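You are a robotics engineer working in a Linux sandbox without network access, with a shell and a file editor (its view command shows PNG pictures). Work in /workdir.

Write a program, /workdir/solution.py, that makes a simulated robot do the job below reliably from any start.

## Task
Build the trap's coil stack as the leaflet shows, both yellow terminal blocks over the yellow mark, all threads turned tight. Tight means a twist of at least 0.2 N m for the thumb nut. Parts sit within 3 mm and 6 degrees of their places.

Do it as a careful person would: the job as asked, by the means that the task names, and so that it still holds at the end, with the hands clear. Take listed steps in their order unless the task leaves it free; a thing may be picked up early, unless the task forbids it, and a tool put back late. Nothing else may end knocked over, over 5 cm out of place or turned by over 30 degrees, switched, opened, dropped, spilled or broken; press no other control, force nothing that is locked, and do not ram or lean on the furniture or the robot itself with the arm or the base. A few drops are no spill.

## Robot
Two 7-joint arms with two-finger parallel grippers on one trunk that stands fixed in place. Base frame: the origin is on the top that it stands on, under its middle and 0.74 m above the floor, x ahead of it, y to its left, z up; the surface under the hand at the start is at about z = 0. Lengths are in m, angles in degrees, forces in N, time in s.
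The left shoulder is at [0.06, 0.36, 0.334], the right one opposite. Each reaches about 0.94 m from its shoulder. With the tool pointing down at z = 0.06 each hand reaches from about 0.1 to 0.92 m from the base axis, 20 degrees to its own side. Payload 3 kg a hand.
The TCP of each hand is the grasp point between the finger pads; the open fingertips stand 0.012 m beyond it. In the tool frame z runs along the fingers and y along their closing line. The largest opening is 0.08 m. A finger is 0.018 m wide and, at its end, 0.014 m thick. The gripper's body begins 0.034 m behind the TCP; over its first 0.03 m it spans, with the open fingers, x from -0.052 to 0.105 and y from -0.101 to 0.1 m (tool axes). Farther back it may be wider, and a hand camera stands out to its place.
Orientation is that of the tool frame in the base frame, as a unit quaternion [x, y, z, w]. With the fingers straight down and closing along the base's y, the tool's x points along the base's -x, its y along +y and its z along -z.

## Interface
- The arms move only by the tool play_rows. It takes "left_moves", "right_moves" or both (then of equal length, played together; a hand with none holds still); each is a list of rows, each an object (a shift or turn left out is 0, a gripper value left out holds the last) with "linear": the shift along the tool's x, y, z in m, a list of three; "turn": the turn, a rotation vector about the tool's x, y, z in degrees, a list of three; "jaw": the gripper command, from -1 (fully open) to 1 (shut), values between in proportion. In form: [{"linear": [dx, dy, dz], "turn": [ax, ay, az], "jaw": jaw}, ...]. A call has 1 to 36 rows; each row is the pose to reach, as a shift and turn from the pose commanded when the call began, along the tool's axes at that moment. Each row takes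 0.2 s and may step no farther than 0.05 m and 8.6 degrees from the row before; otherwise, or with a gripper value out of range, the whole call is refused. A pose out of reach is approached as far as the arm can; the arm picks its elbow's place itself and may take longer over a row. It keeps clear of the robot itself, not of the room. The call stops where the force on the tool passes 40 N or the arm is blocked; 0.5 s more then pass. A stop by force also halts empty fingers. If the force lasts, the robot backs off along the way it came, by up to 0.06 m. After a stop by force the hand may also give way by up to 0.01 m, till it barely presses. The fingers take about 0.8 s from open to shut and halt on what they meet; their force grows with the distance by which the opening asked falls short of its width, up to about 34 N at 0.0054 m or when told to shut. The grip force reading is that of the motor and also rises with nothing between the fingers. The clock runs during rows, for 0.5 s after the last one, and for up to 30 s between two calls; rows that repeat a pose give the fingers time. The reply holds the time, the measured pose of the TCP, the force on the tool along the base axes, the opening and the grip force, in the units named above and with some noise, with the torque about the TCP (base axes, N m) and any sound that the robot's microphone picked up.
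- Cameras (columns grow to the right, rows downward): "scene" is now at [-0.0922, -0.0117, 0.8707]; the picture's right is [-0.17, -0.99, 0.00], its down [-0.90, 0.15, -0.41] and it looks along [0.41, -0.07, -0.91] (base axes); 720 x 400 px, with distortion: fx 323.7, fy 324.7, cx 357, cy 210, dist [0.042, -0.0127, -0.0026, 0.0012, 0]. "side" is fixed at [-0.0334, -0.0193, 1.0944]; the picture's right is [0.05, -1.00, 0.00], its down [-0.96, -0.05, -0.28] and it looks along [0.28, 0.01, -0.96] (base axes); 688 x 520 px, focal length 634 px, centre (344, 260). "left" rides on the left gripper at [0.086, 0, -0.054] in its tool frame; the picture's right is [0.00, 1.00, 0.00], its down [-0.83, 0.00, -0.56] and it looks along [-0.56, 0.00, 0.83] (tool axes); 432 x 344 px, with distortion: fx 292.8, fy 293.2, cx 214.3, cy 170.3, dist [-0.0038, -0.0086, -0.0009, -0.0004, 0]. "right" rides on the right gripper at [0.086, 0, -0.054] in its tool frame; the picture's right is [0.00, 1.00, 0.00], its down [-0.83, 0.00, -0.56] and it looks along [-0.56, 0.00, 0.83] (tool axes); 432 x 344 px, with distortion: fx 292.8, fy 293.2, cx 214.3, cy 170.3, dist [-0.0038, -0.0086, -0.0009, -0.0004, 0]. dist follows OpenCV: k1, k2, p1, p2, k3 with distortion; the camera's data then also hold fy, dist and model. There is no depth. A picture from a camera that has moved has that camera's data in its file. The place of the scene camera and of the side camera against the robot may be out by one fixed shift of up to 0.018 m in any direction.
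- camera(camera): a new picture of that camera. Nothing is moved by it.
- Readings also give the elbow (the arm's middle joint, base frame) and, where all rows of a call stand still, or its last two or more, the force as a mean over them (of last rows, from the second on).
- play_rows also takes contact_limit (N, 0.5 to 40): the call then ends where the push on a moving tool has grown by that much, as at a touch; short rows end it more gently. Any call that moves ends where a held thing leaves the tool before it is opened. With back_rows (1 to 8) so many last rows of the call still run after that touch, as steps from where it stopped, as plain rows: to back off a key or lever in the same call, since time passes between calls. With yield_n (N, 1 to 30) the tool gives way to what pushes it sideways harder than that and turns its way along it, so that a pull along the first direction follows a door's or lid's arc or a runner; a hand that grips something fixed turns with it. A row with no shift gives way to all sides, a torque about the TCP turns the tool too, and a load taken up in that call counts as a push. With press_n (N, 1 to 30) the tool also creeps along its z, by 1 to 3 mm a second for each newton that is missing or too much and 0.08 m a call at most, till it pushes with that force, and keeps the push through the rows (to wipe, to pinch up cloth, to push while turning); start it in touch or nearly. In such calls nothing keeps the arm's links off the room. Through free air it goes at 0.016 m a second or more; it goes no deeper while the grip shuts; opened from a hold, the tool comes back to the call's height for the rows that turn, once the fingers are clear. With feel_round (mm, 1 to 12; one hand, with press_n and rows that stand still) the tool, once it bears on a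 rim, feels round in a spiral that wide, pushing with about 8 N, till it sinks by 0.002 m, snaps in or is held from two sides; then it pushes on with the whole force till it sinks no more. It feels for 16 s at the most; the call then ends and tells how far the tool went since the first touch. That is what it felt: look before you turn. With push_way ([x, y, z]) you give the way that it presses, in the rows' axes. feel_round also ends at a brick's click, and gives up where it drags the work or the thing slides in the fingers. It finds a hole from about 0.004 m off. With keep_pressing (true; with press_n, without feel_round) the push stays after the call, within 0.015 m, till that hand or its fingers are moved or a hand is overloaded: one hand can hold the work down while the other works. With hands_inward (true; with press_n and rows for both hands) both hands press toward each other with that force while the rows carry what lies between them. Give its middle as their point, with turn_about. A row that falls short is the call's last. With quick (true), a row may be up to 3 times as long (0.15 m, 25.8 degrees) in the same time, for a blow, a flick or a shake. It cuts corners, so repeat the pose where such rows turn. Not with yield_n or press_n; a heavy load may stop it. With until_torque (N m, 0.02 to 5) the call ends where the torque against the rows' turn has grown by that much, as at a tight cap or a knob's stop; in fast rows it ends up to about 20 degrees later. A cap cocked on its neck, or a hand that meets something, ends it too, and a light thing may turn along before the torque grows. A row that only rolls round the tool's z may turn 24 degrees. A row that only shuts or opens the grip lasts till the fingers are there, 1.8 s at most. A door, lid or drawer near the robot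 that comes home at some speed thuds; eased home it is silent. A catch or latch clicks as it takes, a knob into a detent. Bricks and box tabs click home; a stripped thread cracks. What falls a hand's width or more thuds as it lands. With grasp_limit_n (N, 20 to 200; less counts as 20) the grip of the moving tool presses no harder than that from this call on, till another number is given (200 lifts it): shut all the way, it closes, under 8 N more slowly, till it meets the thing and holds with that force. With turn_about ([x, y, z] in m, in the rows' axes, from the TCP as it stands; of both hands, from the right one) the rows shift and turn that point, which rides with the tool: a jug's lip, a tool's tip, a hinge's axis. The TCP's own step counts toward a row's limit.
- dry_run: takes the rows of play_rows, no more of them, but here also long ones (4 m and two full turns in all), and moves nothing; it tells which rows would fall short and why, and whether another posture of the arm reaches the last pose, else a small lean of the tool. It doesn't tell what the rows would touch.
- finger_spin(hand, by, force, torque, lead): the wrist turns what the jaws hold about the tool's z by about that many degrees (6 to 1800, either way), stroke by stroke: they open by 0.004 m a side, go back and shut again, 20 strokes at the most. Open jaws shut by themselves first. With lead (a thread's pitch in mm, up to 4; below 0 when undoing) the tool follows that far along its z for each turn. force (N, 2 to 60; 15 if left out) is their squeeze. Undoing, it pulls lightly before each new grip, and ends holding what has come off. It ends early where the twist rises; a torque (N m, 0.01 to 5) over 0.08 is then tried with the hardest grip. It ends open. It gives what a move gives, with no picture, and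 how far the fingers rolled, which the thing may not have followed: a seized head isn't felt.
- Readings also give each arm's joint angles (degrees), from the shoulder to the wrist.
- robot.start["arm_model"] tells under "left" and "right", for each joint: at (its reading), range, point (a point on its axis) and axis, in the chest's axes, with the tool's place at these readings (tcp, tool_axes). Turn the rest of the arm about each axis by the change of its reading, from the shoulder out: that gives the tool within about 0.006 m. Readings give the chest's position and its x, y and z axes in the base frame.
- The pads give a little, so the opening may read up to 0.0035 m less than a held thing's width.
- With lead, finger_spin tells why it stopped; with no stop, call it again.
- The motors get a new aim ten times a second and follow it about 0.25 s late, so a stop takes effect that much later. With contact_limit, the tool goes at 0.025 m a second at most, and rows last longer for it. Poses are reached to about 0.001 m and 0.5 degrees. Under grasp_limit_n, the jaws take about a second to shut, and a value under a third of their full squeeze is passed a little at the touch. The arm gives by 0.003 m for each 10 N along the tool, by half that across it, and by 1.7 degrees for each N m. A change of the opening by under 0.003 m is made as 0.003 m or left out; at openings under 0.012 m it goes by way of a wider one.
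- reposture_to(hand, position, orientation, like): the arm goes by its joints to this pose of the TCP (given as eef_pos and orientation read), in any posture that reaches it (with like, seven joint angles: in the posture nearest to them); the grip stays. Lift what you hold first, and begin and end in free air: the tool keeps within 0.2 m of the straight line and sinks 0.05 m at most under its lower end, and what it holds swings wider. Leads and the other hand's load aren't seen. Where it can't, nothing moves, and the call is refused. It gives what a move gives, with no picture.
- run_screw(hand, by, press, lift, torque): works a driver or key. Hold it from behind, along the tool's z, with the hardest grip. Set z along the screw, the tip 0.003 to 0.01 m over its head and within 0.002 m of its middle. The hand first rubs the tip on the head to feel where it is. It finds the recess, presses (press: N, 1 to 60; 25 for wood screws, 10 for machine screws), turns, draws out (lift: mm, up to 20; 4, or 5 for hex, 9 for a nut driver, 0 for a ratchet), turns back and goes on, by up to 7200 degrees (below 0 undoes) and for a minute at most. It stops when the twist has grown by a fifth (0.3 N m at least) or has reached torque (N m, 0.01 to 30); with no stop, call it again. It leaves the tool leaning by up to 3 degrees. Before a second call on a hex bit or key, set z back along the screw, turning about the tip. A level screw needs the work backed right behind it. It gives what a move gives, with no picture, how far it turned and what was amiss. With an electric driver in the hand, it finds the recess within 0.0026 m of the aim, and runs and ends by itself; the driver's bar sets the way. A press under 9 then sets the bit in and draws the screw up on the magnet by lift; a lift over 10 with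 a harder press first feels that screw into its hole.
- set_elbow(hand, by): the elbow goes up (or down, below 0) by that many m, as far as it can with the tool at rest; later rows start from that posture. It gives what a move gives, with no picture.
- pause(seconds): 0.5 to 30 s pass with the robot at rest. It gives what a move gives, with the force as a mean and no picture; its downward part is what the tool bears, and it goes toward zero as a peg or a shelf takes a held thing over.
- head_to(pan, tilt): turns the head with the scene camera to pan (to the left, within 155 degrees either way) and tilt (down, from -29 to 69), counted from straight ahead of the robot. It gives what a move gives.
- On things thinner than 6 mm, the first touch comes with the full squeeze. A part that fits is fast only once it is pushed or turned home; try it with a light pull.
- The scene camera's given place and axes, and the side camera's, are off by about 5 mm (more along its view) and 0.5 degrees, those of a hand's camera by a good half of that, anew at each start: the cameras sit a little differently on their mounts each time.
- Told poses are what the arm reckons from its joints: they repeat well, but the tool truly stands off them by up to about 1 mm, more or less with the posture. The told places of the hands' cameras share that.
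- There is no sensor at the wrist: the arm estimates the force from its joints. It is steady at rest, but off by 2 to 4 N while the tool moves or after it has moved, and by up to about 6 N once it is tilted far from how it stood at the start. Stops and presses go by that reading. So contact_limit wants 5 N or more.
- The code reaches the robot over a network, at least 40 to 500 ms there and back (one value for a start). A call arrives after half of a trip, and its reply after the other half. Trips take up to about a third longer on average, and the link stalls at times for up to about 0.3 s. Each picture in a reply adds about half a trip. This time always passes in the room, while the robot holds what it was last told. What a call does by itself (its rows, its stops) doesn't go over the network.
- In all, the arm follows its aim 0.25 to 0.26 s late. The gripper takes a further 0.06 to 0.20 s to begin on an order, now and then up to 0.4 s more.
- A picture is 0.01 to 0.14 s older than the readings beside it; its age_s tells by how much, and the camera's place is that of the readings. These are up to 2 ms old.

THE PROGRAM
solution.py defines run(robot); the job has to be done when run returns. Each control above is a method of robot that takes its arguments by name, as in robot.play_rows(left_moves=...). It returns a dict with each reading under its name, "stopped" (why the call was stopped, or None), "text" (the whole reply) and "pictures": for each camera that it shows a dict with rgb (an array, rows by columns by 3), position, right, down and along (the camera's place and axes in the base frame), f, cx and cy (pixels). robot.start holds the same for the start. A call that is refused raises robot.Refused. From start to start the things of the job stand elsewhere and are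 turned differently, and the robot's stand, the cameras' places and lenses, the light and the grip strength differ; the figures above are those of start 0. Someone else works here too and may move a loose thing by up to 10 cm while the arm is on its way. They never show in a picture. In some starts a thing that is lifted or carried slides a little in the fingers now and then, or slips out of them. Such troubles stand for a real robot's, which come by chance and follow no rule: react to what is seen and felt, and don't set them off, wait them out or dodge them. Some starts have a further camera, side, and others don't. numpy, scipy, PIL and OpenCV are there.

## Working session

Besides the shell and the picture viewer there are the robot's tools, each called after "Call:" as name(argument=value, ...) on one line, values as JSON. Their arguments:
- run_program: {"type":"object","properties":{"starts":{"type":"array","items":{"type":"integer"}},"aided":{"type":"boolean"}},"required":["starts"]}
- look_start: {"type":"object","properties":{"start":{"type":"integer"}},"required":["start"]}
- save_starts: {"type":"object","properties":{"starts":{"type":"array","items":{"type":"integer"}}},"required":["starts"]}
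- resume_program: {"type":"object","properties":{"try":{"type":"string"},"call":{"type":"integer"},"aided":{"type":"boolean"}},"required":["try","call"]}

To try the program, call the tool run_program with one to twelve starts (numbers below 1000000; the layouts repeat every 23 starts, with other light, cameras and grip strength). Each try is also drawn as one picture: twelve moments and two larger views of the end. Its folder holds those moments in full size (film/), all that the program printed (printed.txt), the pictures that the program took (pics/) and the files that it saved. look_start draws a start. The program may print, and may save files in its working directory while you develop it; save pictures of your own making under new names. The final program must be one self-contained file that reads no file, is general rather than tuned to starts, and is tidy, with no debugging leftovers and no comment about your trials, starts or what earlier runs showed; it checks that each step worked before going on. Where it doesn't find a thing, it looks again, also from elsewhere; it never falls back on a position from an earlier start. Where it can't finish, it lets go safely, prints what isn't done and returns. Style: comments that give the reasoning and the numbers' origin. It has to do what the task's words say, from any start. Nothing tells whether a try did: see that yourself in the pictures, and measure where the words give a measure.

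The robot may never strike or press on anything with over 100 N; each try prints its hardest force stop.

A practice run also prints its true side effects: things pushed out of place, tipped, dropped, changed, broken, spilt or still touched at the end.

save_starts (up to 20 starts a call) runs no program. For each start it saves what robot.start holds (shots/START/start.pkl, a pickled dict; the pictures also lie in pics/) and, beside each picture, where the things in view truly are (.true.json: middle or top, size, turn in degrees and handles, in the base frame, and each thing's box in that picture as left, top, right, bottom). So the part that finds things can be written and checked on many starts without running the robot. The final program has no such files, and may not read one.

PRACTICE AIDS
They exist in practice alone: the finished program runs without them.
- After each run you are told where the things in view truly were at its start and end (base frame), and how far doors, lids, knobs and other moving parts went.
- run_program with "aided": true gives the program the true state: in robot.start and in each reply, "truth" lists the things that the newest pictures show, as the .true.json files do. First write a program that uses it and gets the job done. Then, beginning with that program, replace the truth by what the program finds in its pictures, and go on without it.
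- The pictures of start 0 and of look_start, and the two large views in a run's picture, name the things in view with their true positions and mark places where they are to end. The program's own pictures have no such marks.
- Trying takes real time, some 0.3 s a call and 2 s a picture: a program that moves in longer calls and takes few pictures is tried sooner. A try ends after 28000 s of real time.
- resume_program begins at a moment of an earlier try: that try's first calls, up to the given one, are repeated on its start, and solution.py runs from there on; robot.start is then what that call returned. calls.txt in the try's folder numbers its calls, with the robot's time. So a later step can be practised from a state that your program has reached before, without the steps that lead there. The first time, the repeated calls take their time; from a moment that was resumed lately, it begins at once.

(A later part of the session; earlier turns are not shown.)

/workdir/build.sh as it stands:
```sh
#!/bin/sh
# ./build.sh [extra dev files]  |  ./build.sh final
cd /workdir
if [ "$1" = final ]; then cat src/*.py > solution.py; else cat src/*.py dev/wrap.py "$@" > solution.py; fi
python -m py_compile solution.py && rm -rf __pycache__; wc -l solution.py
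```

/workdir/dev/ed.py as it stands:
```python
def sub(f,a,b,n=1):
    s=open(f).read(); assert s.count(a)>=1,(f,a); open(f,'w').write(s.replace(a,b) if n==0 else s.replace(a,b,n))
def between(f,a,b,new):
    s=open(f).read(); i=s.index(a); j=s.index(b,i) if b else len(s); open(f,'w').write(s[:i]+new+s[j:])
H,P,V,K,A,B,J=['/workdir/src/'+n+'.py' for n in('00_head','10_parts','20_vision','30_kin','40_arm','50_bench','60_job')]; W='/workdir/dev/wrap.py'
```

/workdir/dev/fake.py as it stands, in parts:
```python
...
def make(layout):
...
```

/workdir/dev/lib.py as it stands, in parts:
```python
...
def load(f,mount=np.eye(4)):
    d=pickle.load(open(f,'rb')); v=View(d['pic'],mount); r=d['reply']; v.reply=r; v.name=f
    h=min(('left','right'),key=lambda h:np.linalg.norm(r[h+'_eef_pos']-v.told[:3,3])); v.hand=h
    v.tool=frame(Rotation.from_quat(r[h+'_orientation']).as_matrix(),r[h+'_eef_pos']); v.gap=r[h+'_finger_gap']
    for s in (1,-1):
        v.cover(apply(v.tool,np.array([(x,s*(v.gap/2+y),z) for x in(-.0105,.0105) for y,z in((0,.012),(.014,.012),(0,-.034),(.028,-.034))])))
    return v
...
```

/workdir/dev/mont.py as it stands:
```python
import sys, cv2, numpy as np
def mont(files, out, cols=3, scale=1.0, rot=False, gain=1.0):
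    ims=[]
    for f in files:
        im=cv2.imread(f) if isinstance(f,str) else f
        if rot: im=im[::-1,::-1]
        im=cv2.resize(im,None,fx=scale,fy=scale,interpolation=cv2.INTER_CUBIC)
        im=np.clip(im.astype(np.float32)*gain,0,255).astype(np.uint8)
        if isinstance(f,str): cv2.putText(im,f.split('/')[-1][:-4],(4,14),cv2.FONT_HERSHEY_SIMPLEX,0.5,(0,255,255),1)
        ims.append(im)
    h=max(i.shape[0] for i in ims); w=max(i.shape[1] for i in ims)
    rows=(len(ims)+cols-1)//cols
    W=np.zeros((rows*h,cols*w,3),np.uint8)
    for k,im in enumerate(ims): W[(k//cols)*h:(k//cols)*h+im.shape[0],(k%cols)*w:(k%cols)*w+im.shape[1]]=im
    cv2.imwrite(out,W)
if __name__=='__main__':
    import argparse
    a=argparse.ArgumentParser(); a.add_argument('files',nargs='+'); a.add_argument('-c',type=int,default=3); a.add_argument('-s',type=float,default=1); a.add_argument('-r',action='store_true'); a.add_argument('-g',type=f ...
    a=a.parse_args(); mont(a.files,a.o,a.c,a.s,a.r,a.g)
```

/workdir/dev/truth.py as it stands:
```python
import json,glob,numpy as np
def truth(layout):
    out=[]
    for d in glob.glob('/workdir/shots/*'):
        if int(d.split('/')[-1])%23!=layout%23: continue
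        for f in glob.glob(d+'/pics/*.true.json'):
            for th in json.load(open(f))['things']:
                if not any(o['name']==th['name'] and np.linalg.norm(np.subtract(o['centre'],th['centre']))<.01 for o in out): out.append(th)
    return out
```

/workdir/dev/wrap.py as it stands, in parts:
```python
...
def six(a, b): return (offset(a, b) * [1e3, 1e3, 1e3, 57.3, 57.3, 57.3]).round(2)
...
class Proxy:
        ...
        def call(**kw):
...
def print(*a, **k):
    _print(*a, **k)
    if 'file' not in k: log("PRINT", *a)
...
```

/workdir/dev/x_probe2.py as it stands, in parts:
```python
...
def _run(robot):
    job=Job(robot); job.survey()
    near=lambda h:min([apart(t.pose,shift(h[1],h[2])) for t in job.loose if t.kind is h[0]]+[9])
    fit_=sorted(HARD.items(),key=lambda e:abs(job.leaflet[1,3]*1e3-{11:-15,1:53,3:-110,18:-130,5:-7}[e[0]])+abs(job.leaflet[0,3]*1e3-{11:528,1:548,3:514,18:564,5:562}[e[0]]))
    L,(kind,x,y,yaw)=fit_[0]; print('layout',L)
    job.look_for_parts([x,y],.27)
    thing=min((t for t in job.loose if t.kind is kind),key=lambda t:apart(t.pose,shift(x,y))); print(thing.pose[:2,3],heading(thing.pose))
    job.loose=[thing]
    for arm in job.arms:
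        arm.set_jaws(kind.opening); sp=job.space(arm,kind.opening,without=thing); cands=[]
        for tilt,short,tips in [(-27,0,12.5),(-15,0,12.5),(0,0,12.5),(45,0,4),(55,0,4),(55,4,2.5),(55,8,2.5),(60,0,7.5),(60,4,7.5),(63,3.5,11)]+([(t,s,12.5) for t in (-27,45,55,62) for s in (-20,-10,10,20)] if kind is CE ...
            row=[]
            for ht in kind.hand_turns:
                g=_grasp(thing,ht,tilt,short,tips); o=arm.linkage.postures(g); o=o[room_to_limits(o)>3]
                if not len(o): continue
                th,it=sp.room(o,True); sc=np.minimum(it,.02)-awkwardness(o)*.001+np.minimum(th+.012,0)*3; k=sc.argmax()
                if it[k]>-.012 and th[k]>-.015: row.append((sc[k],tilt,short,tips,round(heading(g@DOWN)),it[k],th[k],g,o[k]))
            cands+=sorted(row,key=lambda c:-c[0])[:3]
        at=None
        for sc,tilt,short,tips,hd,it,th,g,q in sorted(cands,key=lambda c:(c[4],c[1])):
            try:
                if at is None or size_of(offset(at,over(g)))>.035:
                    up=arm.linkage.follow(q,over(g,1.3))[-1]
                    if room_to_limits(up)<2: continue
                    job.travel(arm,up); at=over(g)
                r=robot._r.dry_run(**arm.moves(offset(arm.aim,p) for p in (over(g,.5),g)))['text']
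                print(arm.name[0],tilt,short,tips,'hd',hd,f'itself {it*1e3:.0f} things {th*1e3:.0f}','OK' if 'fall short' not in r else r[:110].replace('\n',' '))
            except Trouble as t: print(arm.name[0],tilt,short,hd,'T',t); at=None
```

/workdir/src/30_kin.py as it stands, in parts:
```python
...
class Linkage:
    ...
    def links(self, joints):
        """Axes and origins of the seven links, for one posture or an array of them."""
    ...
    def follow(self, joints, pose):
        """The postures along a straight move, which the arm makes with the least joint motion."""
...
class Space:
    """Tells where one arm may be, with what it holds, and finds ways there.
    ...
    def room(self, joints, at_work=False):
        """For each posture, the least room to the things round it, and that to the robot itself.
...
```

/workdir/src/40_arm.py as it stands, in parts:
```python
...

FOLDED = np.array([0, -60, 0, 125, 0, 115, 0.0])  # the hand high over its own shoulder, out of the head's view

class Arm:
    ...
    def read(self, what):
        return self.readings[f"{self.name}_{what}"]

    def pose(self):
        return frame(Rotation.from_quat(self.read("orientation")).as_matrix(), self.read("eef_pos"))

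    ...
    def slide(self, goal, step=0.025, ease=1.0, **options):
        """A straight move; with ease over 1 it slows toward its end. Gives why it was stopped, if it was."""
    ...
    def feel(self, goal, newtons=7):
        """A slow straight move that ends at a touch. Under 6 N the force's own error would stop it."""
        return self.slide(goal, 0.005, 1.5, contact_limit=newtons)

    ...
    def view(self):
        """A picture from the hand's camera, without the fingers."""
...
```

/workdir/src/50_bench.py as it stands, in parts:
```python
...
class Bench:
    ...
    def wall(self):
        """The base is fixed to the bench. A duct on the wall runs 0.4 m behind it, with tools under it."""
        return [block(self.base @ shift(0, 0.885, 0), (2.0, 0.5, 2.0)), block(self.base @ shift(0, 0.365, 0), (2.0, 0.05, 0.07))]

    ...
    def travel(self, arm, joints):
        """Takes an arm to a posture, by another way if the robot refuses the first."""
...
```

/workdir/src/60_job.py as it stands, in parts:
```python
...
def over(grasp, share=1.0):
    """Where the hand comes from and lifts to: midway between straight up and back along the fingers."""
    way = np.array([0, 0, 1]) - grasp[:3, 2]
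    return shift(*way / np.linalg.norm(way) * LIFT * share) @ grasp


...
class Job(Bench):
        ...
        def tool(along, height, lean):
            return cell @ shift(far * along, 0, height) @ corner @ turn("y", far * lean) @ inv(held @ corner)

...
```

```bash
cd /workdir; cat > /tmp/t.py <<'E'
exec(open('/workdir/dev/fake.py').read().split("if __name__")[0])
for L in (12,0,11):
  j=make(L)
  for F in ([0,-60,0,125,0,115,0],[0,-53,0,123,0,110,0],[0,-50,0,115,0,115,0],[0,-50,0,120,0,110,0],[0,-50,0,120,0,110,-45],[0,-50,0,120,0,110,-90]):
    F=np.array(F,float); out=[]
    for a in j.arms:
        P=F+np.outer([0,10,-10,20,-20,30,-30,45,-45],np.eye(7)[0]); r=Space(a.linkage,j.wall(),[],.08).room(P); out.append(np.minimum(r[0],.2).round(2))
    print(L,F,a.linkage.links(F)[1][4].round(3),a.linkage.tool(F)[:3,3].round(3),*out,r[1][0].round(3))
E
python /tmp/t.py; grep -n "REFUSED\|PRINT" runs/015_start12/log.txt | head -20 | cut -c1-160; head -12 runs/015_start12/log.txt | cut -c1-200
```

```text
12 [  0. -60.   0. 125.   0. 115.   0.] [ 0.141 -0.36   0.801] [ 0.229 -0.36   0.594] [0.14 0.14 0.14 0.14 0.14 0.12 0.14 0.11 0.09] [0.04 0.05 0.03 0.07 0.03 0.09 0.03 0.11 0.02] 0.182
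12 [  0. -53.   0. 123.   0. 110.   0.] [ 0.19  -0.36   0.799] [ 0.278 -0.36   0.592] [0.14 0.14 0.14 0.14 0.14 0.12 0.14 0.09 0.1 ] [ 0.    0.02 -0.01  0.05 -0.02  0.08 -0.02  0.09 -0.03] 0.185
12 [  0. -50.   0. 115.   0. 115.   0.] [ 0.184 -0.36   0.837] [ 0.272 -0.36   0.63 ] [0.14 0.14 0.14 0.14 0.14 0.12 0.14 0.09 0.11] [ 0.01  0.03 -0.01  0.05 -0.01  0.08 -0.02  0.09 -0.02] 0.195
12 [  0. -50.   0. 120.   0. 110.   0.] [ 0.204 -0.36   0.809] [ 0.292 -0.36   0.602] [0.14 0.14 0.14 0.14 0.14 0.13 0.14 0.09 0.11] [-0.01  0.02 -0.02  0.04 -0.03  0.08 -0.03  0.09 -0.04] 0.188
12 [  0. -50.   0. 120.   0. 110. -45.] [ 0.204 -0.36   0.809] [ 0.292 -0.36   0.602] [0.14 0.14 0.14 0.14 0.14 0.13 0.14 0.09 0.11] [-0.03  0.   -0.03  0.04 -0.03  0.09 -0.03  0.09 -0.04] 0.188
12 [  0. -50.   0. 120.   0. 110. -90.] [ 0.204 -0.36   0.809] [ 0.292 -0.36   0.602] [0.14 0.14 0.14 0.14 0.14 0.13 0.14 0.09 0.11] [-0.01  0.02 -0.03  0.04 -0.03  0.08 -0.03  0.09 -0.04] 0.188
0 [  0. -60.   0. 125.   0. 115.   0.] [ 0.141 -0.36   0.801] [ 0.229 -0.36   0.594] [0.14 0.14 0.14 0.14 0.14 0.12 0.14 0.11 0.09] [0.14 0.14 0.14 0.14 0.14 0.12 0.14 0.11 0.09] 0.182
0 [  0. -53.   0. 123.   0. 110.   0.] [ 0.19  -0.36   0.799] [ 0.278 -0.36   0.592] [0.14 0.14 0.14 0.14 0.14 0.12 0.14 0.09 0.1 ] [0.14 0.14 0.14 0.14 0.14 0.12 0.14 0.09 0.1 ] 0.185
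0 [  0. -50.   0. 115.   0. 115.   0.] [ 0.184 -0.36   0.837] [ 0.272 -0.36   0.63 ] [0.14 0.14 0.14 0.14 0.14 0.12 0.14 0.09 0.11] [0.14 0.14 0.14 0.14 0.14 0.12 0.14 0.09 0.11] 0.195
0 [  0. -50.   0. 120.   0. 110.   0.] [ 0.204 -0.36   0.809] [ 0.292 -0.36   0.602] [0.14 0.14 0.14 0.14 0.14 0.13 0.14 0.09 0.11] [0.14 0.14 0.14 0.14 0.14 0.13 0.14 0.09 0.11] 0.188
0 [  0. -50.   0. 120.   0. 110. -45.] [ 0.204 -0.36   0.809] [ 0.292 -0.36   0.602] [0.14 0.14 0.14 0.14 0.14 0.13 0.14 0.09 0.11] [0.14 0.14 0.14 0.14 0.14 0.13 0.14 0.09 0.11] 0.188
0 [  0. -50.   0. 120.   0. 110. -90.] [ 0.204 -0.36   0.809] [ 0.292 -0.36   0.602] [0.14 0.14 0.14 0.14 0.14 0.13 0.14 0.09 0.11] [0.14 0.14 0.14 0.14 0.14 0.13 0.14 0.09 0.11] 0.188
11 [  0. -60.   0. 125.   0. 115.   0.] [ 0.141 -0.36   0.801] [ 0.229 -0.36   0.594] [0.14 0.14 0.14 0.14 0.14 0.12 0.14 0.11 0.09] [0.14 0.14 0.14 0.14 0.14 0.12 0.14 0.11 0.09] 0.182
11 [  0. -53.   0. 123.   0. 110.   0.] [ 0.19  -0.36   0.799] [ 0.278 -0.36   0.592] [0.14 0.14 0.14 0.14 0.14 0.12 0.14 0.09 0.1 ] [0.14 0.14 0.14 0.14 0.14 0.12 0.14 0.09 0.1 ] 0.185
11 [  0. -50.   0. 115.   0. 115.   0.] [ 0.184 -0.36   0.837] [ 0.272 -0.36   0.63 ] [0.14 0.14 0.14 0.14 0.14 0.12 0.14 0.09 0.11] [0.14 0.14 0.14 0.14 0.14 0.12 0.14 0.09 0.11] 0.195
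11 [  0. -50.   0. 120.   0. 110.   0.] [ 0.204 -0.36   0.809] [ 0.292 -0.36   0.602] [0.14 0.14 0.14 0.14 0.14 0.13 0.14 0.09 0.11] [0.14 0.14 0.14 0.14 0.14 0.13 0.14 0.09 0.11] 0.188
11 [  0. -50.   0. 120.   0. 110. -45.] [ 0.204 -0.36   0.809] [ 0.292 -0.36   0.602] [0.14 0.14 0.14 0.14 0.14 0.13 0.14 0.09 0.11] [0.14 0.14 0.14 0.14 0.14 0.13 0.14 0.09 0.11] 0.188
11 [  0. -50.   0. 120.   0. 110. -90.] [ 0.204 -0.36   0.809] [ 0.292 -0.36   0.602] [0.14 0.14 0.14 0.14 0.14 0.13 0.14 0.09 0.11] [0.14 0.14 0.14 0.14 0.14 0.13 0.14 0.09 0.11] 0.188
2:[   0.0|     8] REFUSED reposture_to it found no way there; nothing moved
5:[   5.5|    11] REFUSED reposture_to it found no way there; nothing moved
11:[  12.1|    17] REFUSED reposture_to it found no way there; nothing moved
26:[  63.4|   107] REFUSED reposture_to it found no way there; nothing moved
29:[  71.9|   108] REFUSED reposture_to it found no way there; nothing moved
32:[  73.9|   111] REFUSED reposture_to it found no way there; nothing moved
33:[  73.9|   111] REFUSED reposture_to it found no way there; nothing moved
51:[ 180.9|   263] REFUSED reposture_to it found no way there; nothing moved
54:[ 182.8|   264] REFUSED reposture_to it found no way there; nothing moved
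57:[ 185.0|   266] REFUSED reposture_to it found no way there; nothing moved
58:[ 185.0|   267] REFUSED reposture_to it found no way there; nothing moved
68:[ 217.8|   315] REFUSED reposture_to it found no way there; nothing moved
71:[ 226.9|   317] REFUSED reposture_to it found no way there; nothing moved
74:[ 228.9|   318] REFUSED reposture_to it found no way there; nothing moved
75:[ 228.9|   318] REFUSED reposture_to it found no way there; nothing moved
80:[ 236.6|   332] REFUSED reposture_to it found no way there; nothing moved
83:[ 246.6|   334] REFUSED reposture_to it found no way there; nothing moved
86:[ 248.7|   336] REFUSED reposture_to it found no way there; nothing moved
87:[ 248.7|   336] REFUSED reposture_to it found no way there; nothing moved
107:[ 312.7|   408] REFUSED reposture_to it found no way there; nothing moved
[   0.0|     2] #1 camera scene
[   0.0|     8] REFUSED reposture_to it found no way there; nothing moved
[   0.0|     8]   route (0.0s) 3 postures
[   5.5|    10] #2 repost l  p=[359.4 425.6 443.4] F=[-0.1, 1.8, -1.8] gap=80.0/0.0 dq=0.5 q=[-16. -38.   1. 136.   3.  94.  -7.]  
[   5.5|    11] REFUSED reposture_to it found no way there; nothing moved
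[   5.5|    11]   route (0.0s) 3 postures
[   8.0|    12] #3 repost l  p=[197.7 601.2 569.5] F=[-1.4, 0.0, -0.8] gap=80.0/0.0 dq=1.2 q=[ -8. -58. -28. 123. -15. 105.  -7.]  
[  10.0|    14] #4 repost l  p=[228.5 359.2 594. ] F=[-0.2, 1.1, -1.1] gap=80.0/0.1 dq=0.3 q=[  0. -60.   0. 125.   0. 115.   0.]  
[  10.0|    14]   route (0.0s) 3 postures
[  12.1|    16] #5 repost r  p=[311.6  90.  575. ] F=[-0.1, -0.5, 0.0] gap=80.0/0.1 dq=5.8 q=[41. -4. 18. 87.  4. 99. 31.]  
[  12.1|    17] REFUSED reposture_to it found no way there; nothing moved
[  12.1|    17]   route (0.0s) 4 postures
```

```bash
cd /workdir; python - <<'E'
exec(open('dev/ed.py').read())
sub(A,"FOLDED = np.array([0, -60, 0, 125, 0, 115, 0.0])","FOLDED = np.array([0, -47, 0, 114, 0, 113, 0.0])")
s=open('dev/x_probe2.py').read()
s=s.replace("        at=None\n","        at=None; good={}\n")
s=s.replace("            except Trouble as t: print(arm.name[0],tilt","                if 'fall short' not in r and it>good.get((tilt,short,tips),(-1,))[0]: good[tilt,short,tips]=(it,g,q)\n            except Trouble as t: print(arm.name[0],tilt")
s+='''        for key,(it,g,q) in sorted(good.items()):
            if key[0]<55: continue
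            try:
                job.travel(arm,arm.linkage.follow(q,over(g))[-1]); arm.slide(over(g,.5)); st=arm.feel(g); st2=st and arm.feel(g)
                print('TRY',arm.name[0],key,bool(st),bool(st2),six(g,arm.pose()),arm.read('contact_force')); arm.view(); arm.call('camera',camera='scene'); arm.slide(over(g))
            except Trouble as t: print('TRY',key,t)
'''
open('dev/x_probe2.py','w').write(s)
E
./build.sh dev/x_probe2.py
```

```text
1785 solution.py
```

Call:
run_program(starts=[11,1])

```text
start 11: the program ran to its end; ended at 147 s after 114 calls; force stops 0; side effects: none; picture: runs/018_start11/film.png
truly, at the start (base frame, m): red coil middle [0.075, 0.186, 0.011], turned 141.0 degrees; blue coil middle [0.342, -0.374, 0.011], turned -41.0 degrees; cell cradle middle [0.409, 0.226, 0.008], turned -57.0 degrees; glass cell middle [0.287, 0.38, 0.011], turned -144.0 degrees; clamp plate middle [0.162, 0.023, 0.01], turned 2.0 degrees; spacer sleeve middle [0.457, 0.006, 0.014], turned -43.0 degrees; spacer sleeve middle [0.301, 0.128, 0.014], turned 58.0 degrees; spacer sleeve middle [0.32, 0.083, 0.014], turned 87.0 degrees; spacer sleeve middle [0.256, 0.105, 0.014], turned -148.0 degrees; thumb nut middle [0.178, -0.134, 0.008], turned -33.0 degrees; thumb nut middle [0.218, -0.528, 0.008], turned 38.0 degrees; thumb nut middle [0.167, -0.369, 0.008], turned 101.0 degrees; thumb nut middle [0.327, -0.208, 0.008], turned 152.0 degrees; leaflet middle [0.624, -0.022, 0.133], turned -94.0 degrees; ruler middle [0.7, 0.4, 0.002], turned -86.0 degrees
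truly, at the end (base frame, m): red coil middle [0.075, 0.186, 0.011], turned 141.0 degrees; blue coil middle [0.342, -0.374, 0.011], turned -41.0 degrees; cell cradle middle [0.409, 0.226, 0.008], turned -57.0 degrees; glass cell middle [0.287, 0.38, 0.011], turned -144.0 degrees; clamp plate middle [0.162, 0.023, 0.01], turned 2.0 degrees; spacer sleeve middle [0.457, 0.006, 0.014], turned -43.0 degrees; spacer sleeve middle [0.301, 0.128, 0.014], turned 58.0 degrees; spacer sleeve middle [0.32, 0.083, 0.014], turned 87.0 degrees; spacer sleeve middle [0.256, 0.105, 0.014], turned -148.0 degrees; thumb nut middle [0.178, -0.134, 0.008], turned -33.0 degrees; thumb nut middle [0.218, -0.528, 0.008], turned 38.0 degrees; thumb nut middle [0.178, -0.424, 0.008], turned 103.0 degrees; thumb nut middle [0.327, -0.208, 0.008], turned 152.0 degrees
nd 7.0 deg
l 63 3.5 11 hd 45 itself -9 things -8 left hand would fall short: row 1, 2 (row 1: the arm would meet the robot's body; short by 0.022 m and 7.0 deg
l -27 0 12.5 hd 165 itself -2 things 16 left hand would fall short: row 1, 2 (row 1: the arm would meet the robot's body; short by 0.029 m and 0.0 deg
r 55 0 4 hd -45 itself -3 things 5 right hand would fall short: row 1, 2 (row 1: the arm would meet the robot's body; short by 0.013 m and 0.0 de
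r 55 0 4 hd -30 itself -3 things 5 right hand would fall short: row 2 (row 2: the arm would meet the robot's body; short by 0.028 m and 0.0 degre
r 55 4 2.5 hd -30 itself 1 things 3 right hand would fall short: row 2 (row 2: the arm would meet the robot's body; short by 0.01 m and 0.0 degree
r 55 8 2.5 hd -30 itself 5 things 3 OK
r 60 0 7.5 hd -30 itself 4 things -3 right hand would fall short: row 2 (row 2: the arm would meet the robot's body; short by 0.026 m and 0.0 degre
r 60 4 7.5 hd -30 itself 8 things -3 right hand would fall short: row 2 (row 2: the arm would meet the robot's body; short by 0.017 m and 0.0 degre
r 63 3.5 11 hd -30 itself 8 things -8 right hand would fall short: row 2 (row 2: the arm would meet the robot's body; short by 0.017 m and 0.0 degre
r 55 4 2.5 hd -15 itself 1 things 3 right hand would fall short: row 2 (row 2: the arm would meet the robot's body; short by 0.004 m and 0.0 degre
r 55 8 2.5 hd -15 itself 5 things 3 OK
r 60 0 7.5 hd -15 itself 6 things -3 OK
r 60 4 7.5 hd -15 itself 10 things -3 OK
r 63 3.5 11 hd -15 itself 15 things -8 OK
r 55 4 2.5 hd 0 itself 1 things 3 right hand would fall short: row 2 (row 2: the arm would meet the robot's body; short by 0.006 m and 0.0 degre
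r 55 8 2.5 hd 0 itself 5 things 3 OK
r 60 0 7.5 hd 0 itself 6 things -3 right hand would fall short: row 2 (row 2: the arm would meet the robot's body; short by 0.015 m and 0.0 degre
r 60 4 7.5 hd 0 itself 10 things -3 OK
r 63 3.5 11 hd 0 itself 11 things -8 OK
r 55 0 4 hd 15 itself -3 things 5 right hand would fall short: row 2 (row 2: the arm would meet the robot's body; short by 0.032 m and 0.0 degre
r 45 0 45 T no way was found for the right arm
TRY r (55, 8, 2.5) False False [-0.14 -0.42 -0.45  0.01 -0.12  0.02] [0.1, -0.3, 0.7]
TRY r (60, 0, 7.5) True False [ 0.47  0.18 -0.81  0.17 -0.26 -0.06] [0.0, -1.0, 3.9]
TRY r (60, 4, 7.5) True True [ 0.42 -0.19 -1.29 -0.08 -0.08 -0.06] [0.4, 0.3, 1.3]
TRY r (63, 3.5, 11) True True [ 0.87 -0.15 -1.22 -0.03 -0.15  0.06] [0.7, 0.9, -1.3]
end t=147 real=214

start 1: the program ran to its end; ended at 220 s after 187 calls; force stops 0; side effects: none; picture: runs/018_start1/film.png
truly, at the start (base frame, m): red coil middle [0.378, 0.259, 0.011], turned -27.0 degrees; blue coil middle [0.502, -0.258, 0.011], turned 85.0 degrees; cell cradle middle [0.151, 0.054, 0.008], turned -107.0 degrees; glass cell middle [0.49, 0.412, 0.011], turned -120.0 degrees; clamp plate middle [0.17, -0.167, 0.01], turned 20.0 degrees; spacer sleeve middle [0.507, 0.17, 0.014], turned -79.0 degrees; spacer sleeve middle [0.275, 0.322, 0.014], turned 120.0 degrees; spacer sleeve middle [0.298, 0.389, 0.014], turned -172.0 degrees; spacer sleeve middle [0.359, 0.486, 0.014], turned -129.0 degrees; thumb nut middle [0.299, -0.074, 0.008], turned 156.0 degrees; thumb nut middle [0.342, -0.307, 0.008], turned 14.0 degrees; thumb nut middle [0.172, -0.343, 0.008], turned 174.0 degrees; thumb nut middle [0.384, -0.378, 0.008], turned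 -140.0 degrees; leaflet middle [0.644, 0.046, 0.133], turned -94.0 degrees; ruler middle [0.7, 0.5, 0.002], turned -86.0 degrees
truly, at the end (base frame, m): red coil middle [0.378, 0.259, 0.011], turned -27.0 degrees; blue coil middle [0.502, -0.258, 0.011], turned 85.0 degrees; cell cradle middle [0.151, 0.054, 0.008], turned -107.0 degrees; glass cell middle [0.49, 0.412, 0.011], turned -120.0 degrees; clamp plate middle [0.17, -0.167, 0.01], turned 20.0 degrees; spacer sleeve middle [0.507, 0.17, 0.014], turned -79.0 degrees; spacer sleeve middle [0.275, 0.322, 0.014], turned 120.0 degrees; spacer sleeve middle [0.298, 0.389, 0.014], turned -172.0 degrees; spacer sleeve middle [0.359, 0.486, 0.014], turned -129.0 degrees; thumb nut middle [0.299, -0.074, 0.008], turned 156.0 degrees; thumb nut middle [0.342, -0.307, 0.008], turned 14.0 degrees; thumb nut middle [0.172, -0.343, 0.008], turned 174.0 degrees; thumb nut middle [0.384, -0.378, 0.008], turned -140.0 degrees
y 0.028 m and 0.0 deg
l -15 0 12.5 hd 165 itself -12 things 36 left hand would fall short: row 1, 2 (row 1: the arm would meet the other arm; short by 0.038 m and 8.0 degree
TRY l (55, 0, 4) False False [-0.47 -0.29 -0.57  0.   -0.08  0.  ] [1.5, 0.4, 1.6]
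TRY l (55, 4, 2.5) False False [-0.23  0.31  0.12 -0.36  0.18 -0.06] [2.4, 0.5, 2.2]
TRY l (55, 8, 2.5) False False [-0.28 -0.19  0.4  -0.1   0.13 -0.05] [1.2, 0.0, 2.6]
TRY l (60, 0, 7.5) False False [-0.04 -0.09 -0.29 -0.21 -0.16  0.14] [2.3, 1.3, 2.8]
TRY l (60, 4, 7.5) False False [-0.24  0.01 -0.63 -0.06 -0.1   0.1 ] [0.9, 2.3, 3.4]
TRY l (63, 3.5, 11) False False [-0.01 -0.09 -0.54 -0.26 -0.33 -0.02] [-0.4, 1.6, 3.8]
r 45 0 4 hd -45 itself -10 things 17 right hand would fall short: row 1, 2 (row 1: the arm would meet the robot's body; short by 0.039 m and 0.0 de
r 55 0 4 hd -30 itself 0 things 5 right hand would fall short: row 1, 2 (row 1: the arm would meet the robot's body; short by 0.01 m and 3.0 deg
r 55 0 4 hd -15 itself 0 things 5 right hand would fall short: row 2 (row 2: the arm would meet the robot's body; short by 0.01 m and 0.0 degree
r 55 4 2.5 hd -15 itself 4 things 3 OK
r 55 8 2.5 hd -15 itself 8 things 3 OK
r 60 0 7.5 hd -15 itself 7 things -3 right hand would fall short: row 2 (row 2: the arm would meet the robot's body; short by 0.016 m and 0.0 degre
r 60 4 7.5 hd -15 itself 11 things -3 OK
r 63 3.5 11 hd -15 itself 11 things -8 OK
r 55 4 2.5 hd 0 itself 4 things 3 OK
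r 55 8 2.5 hd 0 itself 8 things 3 OK
r 60 0 7.5 hd 0 itself 9 things -3 OK
r 60 4 7.5 hd 0 itself 13 things -3 OK
r 63 3.5 11 hd 0 itself 18 things -8 OK
r 55 4 2.5 hd 15 itself 4 things 3 OK
r 55 8 2.5 hd 15 itself 8 things 3 OK
r 60 0 7.5 hd 15 itself 9 things -3 OK
r 60 4 7.5 hd 15 itself 13 things -3 OK
r 63 3.5 11 hd 15 itself 14 things -8 OK
r 55 0 4 hd 30 itself 0 things 5 right hand would fall short: row 2 (row 2: the arm would meet the robot's body; short by 0.01 m and 0.0 degree
r 45 0 45 T no way was found for the right arm
r 45 0 60 T no way was found for the right arm
TRY r (55, 4, 2.5) False False [ 0.02  0.21 -0.05 -0.05 -0.08  0.1 ] [-2.5, 2.6, 4.6]
TRY r (55, 8, 2.5) False False [-0.32 -0.39 -0.19 -0.05  0.03  0.1 ] [-1.7, 4.0, 4.5]
TRY r (60, 0, 7.5) True True [ 0.59 -0.19 -1.   -0.16 -0.16  0.04] [-0.6, 4.2, 4.3]
TRY r (60, 4, 7.5) True True [ 0.75 -0.09 -1.32 -0.16  0.1   0.04] [-0.8, 3.4, 5.0]
TRY r (63, 3.5, 11) True True [ 0.79  0.41 -0.95  0.   -0.07  0.  ] [-1.3, 4.0, 6.5]
end t=220 real=302
```

```bash
cd /workdir; head -4 runs/018_start11/printed.txt | cut -c1-150; grep -n "note" runs/018_start11/log.txt | cut -c1-220; grep -h "REFUSED" runs/018_*/log.txt | cut -c1-200 | awk '{$1="";$2="";$3="";print}' | sed 's/.*nothing moved//' | head -50
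```

```text
layout 11
[ 0.17 -0.37] -3.7990138374938554e-16
l -27 0 12.5 hd -180 itself -2 things 16 left hand would fall short: row 1, 2 (row 1: the arm would meet the robot's body; short by 0.029 m and 0.0 de
l -27 0 12.5 hd -165 itself -2 things 16 left hand would fall short: row 1, 2 (row 1: the arm would meet the robot's body; short by 0.03 m and 8.0 deg
21:[  40.9|    61]   note (3.7s) cradle 410.2,226.1,123 m0.86; red 74.6,184.9,141 m0.68; blue 340.9,-372.7,-41 m0.64; clamp 159.8,22.9,2 m0.59; cell 286.2,378.9,38 m0.72; sleeve 320.0,83.1,0 m0.55; sleeve 301.4,127.7,0 m
27:[  54.3|    78]   note (1.4s) blue 342.0,-374.5,-41 m0.73; nut 218.7,-530.2,-0 m0.63; nut 177.3,-135.0,-0 m0.60; nut 167.3,-369.9,-0 m0.59
 [ 56. 52. 24. 76. 7. 62. -111.] -> [ 53. 45. 29. 93. -9. 42. -70.]
 [ 57. 55. 19. 65. -8. 64. -101.] -> [ 53. 45. 29. 93. -9. 42. -70.]
 [ 56. 49. 9. 73. -18. 66. -92.] -> [ 53. 45. 29. 93. -9. 42. -70.]
 [ 45. 47. 8. 90. -16. 36. -103.] -> [ 53. 45. 29. 93. -9. 42. -70.]
 [ 22. 57. 54. 96. -13. 28. -4.] -> [ 41. 74. 65. 67. -50. 80. -112.]
 [ 39. 70. 61. 72. -42. 71. -94.] -> [ 41. 74. 65. 67. -50. 80. -112.]
 [ 28. 71. 52. 62. -32. 78. -104.] -> [ 41. 74. 65. 67. -50. 80. -112.]
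 [ 18. 63. 64. 71. -31. 91. -119.] -> [ 41. 74. 65. 67. -50. 80. -112.]
 [-64. 30. 55. 148. -26. 85. 6.] -> [-79. 63. 86. 166. -59. 99. 36.]
 [-76. 65. 68. 151. -40. 102. 35.] -> [-79. 63. 86. 166. -59. 99. 36.]
 [-89. 56. 87. 158. -39. 96. 51.] -> [-79. 63. 86. 166. -59. 99. 36.]
 [-89. 57. 90. 161. -58. 111. 27.] -> [-79. 63. 86. 166. -59. 99. 36.]
 [-89. 57. 90. 161. -58. 111. 27.] -> [-72. 64. 87. 168. -63. 102. 32.]
 [-91. 53. 84. 161. -69. 108. 26.] -> [-72. 64. 87. 168. -63. 102. 32.]
 [-96. 38. 86. 155. -57. 102. 32.] -> [-72. 64. 87. 168. -63. 102. 32.]
 [-93. 38. 82. 160. -52. 101. 42.] -> [-72. 64. 87. 168. -63. 102. 32.]
 [-58. 37. 68. 155. -14. 76. 5.] -> [-86. 56. 89. 170. -60. 95. 30.]
 [-83. 50. 83. 164. -46. 91. 22.] -> [-86. 56. 89. 170. -60. 95. 30.]
 [-83. 42. 81. 157. -63. 80. 32.] -> [-86. 56. 89. 170. -60. 95. 30.]
 [-87. 40. 91. 163. -42. 72. 35.] -> [-86. 56. 89. 170. -60. 95. 30.]
```

```bash
cd /workdir; tail -42 runs/018_start11/log.txt | cut -c1-200; python - <<'E'
exec(open('/workdir/dev/lib.py').read())
fs=sorted(glob.glob('runs/018_start11/v*.pkl'))[-8:]
ims=[pickle.load(open(f,'rb'))['pic']['rgb'][:,:,::-1] for f in fs]
h=np.hstack([im for im in ims[0::2]]); s=np.hstack([cv2.resize(im[100:400,400:720],(432,405)) for im in ims[1::2]])
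cv2.imwrite('/tmp/m.png',np.vstack([h,s]))
E
```

```text
[ 107.8|   161] REFUSED reposture_to it found no way there; nothing moved [-83.  50.  83. 164. -46.  91.  22.] -> [-86.  56.  89. 170. -60.  95.  30.]
[ 107.8|   161]   route (0.0s) 3 postures
[ 109.2|   162] #41 repost r  p=[ 315.  -381.5   81.1] F=[-0.1, 0.1, -1.6] gap=40.1/0.1 dq=3.1 q=[-84.  46.  82. 157. -65.  82.  33.]  
[ 109.2|   162] REFUSED reposture_to it found no way there; nothing moved [-83.  42.  81. 157. -63.  80.  32.] -> [-86.  56.  89. 170. -60.  95.  30.]
[ 109.2|   162]   route (0.0s) 3 postures
[ 110.7|   164] #42 repost r  p=[ 253.5 -302.5  105.1] F=[1.1, -0.2, 0.5] gap=40.1/0.0 dq=1.3 q=[-87.  41.  91. 163. -43.  73.  35.]  
[ 110.7|   165] REFUSED reposture_to it found no way there; nothing moved [-87.  40.  91. 163. -42.  72.  35.] -> [-86.  56.  89. 170. -60.  95.  30.]
[ 110.7|   165] PRINT r 45 0 45 T no way was found for the right arm
[ 110.7|   165]   route (0.0s) 3 postures
[ 113.1|   167] #43 repost r  p=[ 364.2 -149.6  159.2] F=[0.1, -0.3, -0.5] gap=40.1/0.1 dq=0.5 q=[-63.  17.  97. 147. -22.  57.  42.]  
[ 118.0|   173] #44 repost r  p=[ 209.5 -381.    78.6] F=[1.9, -0.1, -0.5] gap=40.1/0.0 dq=1.4 q=[ 13.   9. -23. 163.   7.  65.  -3.]  
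[ 119.1|   175] #45 play_r r  p=[ 193.6 -377.5   47.8] F=[0.3, 0.3, -0.1] gap=40.1/0.0   
[ 121.9|   178] #46 play_r r {'contact_limit': 7} p=[ 178.1 -373.2   16.9] F=[0.1, -0.3, 0.7] gap=40.1/0.0   
[ 121.9|   178] PRINT TRY r (55, 8, 2.5) False False [-0.14 -0.42 -0.45  0.01 -0.12  0.02] [0.1, -0.3, 0.7]
[ 121.9|   179] #47 camera right
[ 121.9|   180] #48 camera scene
[ 123.6|   182] #49 play_r r  p=[ 209.3 -381.3   78.9] F=[-0.2, -0.7, -0.6] gap=40.1/0.1   
[ 124.7|   183] #50 repost r  p=[ 204.  -380.2   81.6] F=[0.2, 0.1, 0.1] gap=40.1/0.1 dq=0.9 q=[  1.  11. -11. 160.   6.  69.  -2.]  
[ 125.9|   184] #51 play_r r  p=[ 187.  -375.5   51.6] F=[0.1, -1.2, 1.2] gap=40.1/0.1   
[ 129.0|   187] #52 play_r r {'contact_limit': 7} p=[ 170.8 -370.6   22.4] F=[0.6, -1.1, 0.5] gap=40.1/0.1   row 11: TOUCH
[ 129.8|   189] #53 play_r r {'contact_limit': 7} p=[ 170.7 -370.6   22.1] F=[0.0, -1.0, 3.9] gap=40.1/0.0   
[ 129.8|   189] PRINT TRY r (60, 0, 7.5) True False [ 0.47  0.18 -0.81  0.17 -0.26 -0.06] [0.0, -1.0, 3.9]
[ 129.8|   190] #54 camera right
[ 129.8|   191] #55 camera scene
[ 131.5|   193] #56 play_r r  p=[ 203.5 -380.1   81.6] F=[-0.3, -0.6, -0.7] gap=40.1/0.2   
[ 132.3|   194] #57 repost r  p=[ 207.4 -381.    81.9] F=[-0.3, -0.4, -1.6] gap=40.1/0.0 dq=0.6 q=[  1.  11. -12. 160.   6.  69.  -2.]  
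[ 133.4|   195] #58 play_r r  p=[ 190.7 -376.3   51.9] F=[0.0, -0.5, 1.2] gap=40.1/0.1   
[ 136.5|   198] #59 play_r r {'contact_limit': 7} p=[ 174.8 -372.2   22.4] F=[0.1, 0.6, 1.0] gap=40.1/0.0   row 11: TOUCH
[ 137.7|   200] #60 play_r r {'contact_limit': 7} p=[ 174.9 -372.1   22.3] F=[0.4, 0.3, 1.3] gap=40.1/0.1   row 1: TOUCH
[ 137.7|   200] PRINT TRY r (60, 4, 7.5) True True [ 0.42 -0.19 -1.29 -0.08 -0.08 -0.06] [0.4, 0.3, 1.3]
[ 137.7|   201] #61 camera right
[ 137.7|   202] #62 camera scene
[ 139.3|   203] #63 play_r r  p=[ 207.1 -380.1   82.1] F=[0.0, -0.7, -0.7] gap=40.1/0.1   
[ 140.3|   205] #64 repost r  p=[ 208.7 -381.    84.3] F=[-0.7, -1.1, -0.2] gap=40.1/0.0 dq=0.3 q=[ -3.  13.  -8. 158.   5.  72.  -1.]  
[ 141.3|   206] #65 play_r r  p=[ 191.5 -376.4   54.2] F=[1.1, -0.3, -0.5] gap=40.1/0.0   
[ 144.3|   209] #66 play_r r {'contact_limit': 7} p=[ 174.2 -372.1   25.8] F=[0.3, 0.5, -0.7] gap=40.1/0.0   row 11: TOUCH
[ 145.4|   210] #67 play_r r {'contact_limit': 7} p=[ 174.3 -371.9   25.8] F=[0.7, 0.9, -1.3] gap=40.1/0.0   row 1: TOUCH
[ 145.4|   210] PRINT TRY r (63, 3.5, 11) True True [ 0.87 -0.15 -1.22 -0.03 -0.15  0.06] [0.7, 0.9, -1.3]
[ 145.4|   212] #68 camera right
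[ 145.4|   213] #69 camera scene
[ 147.0|   214] #70 play_r r  p=[ 209.4 -381.    84.8] F=[0.4, 1.1, -0.2] gap=40.1/0.1   
[ 147.0|   214] PRINT end t=147 real=214
```

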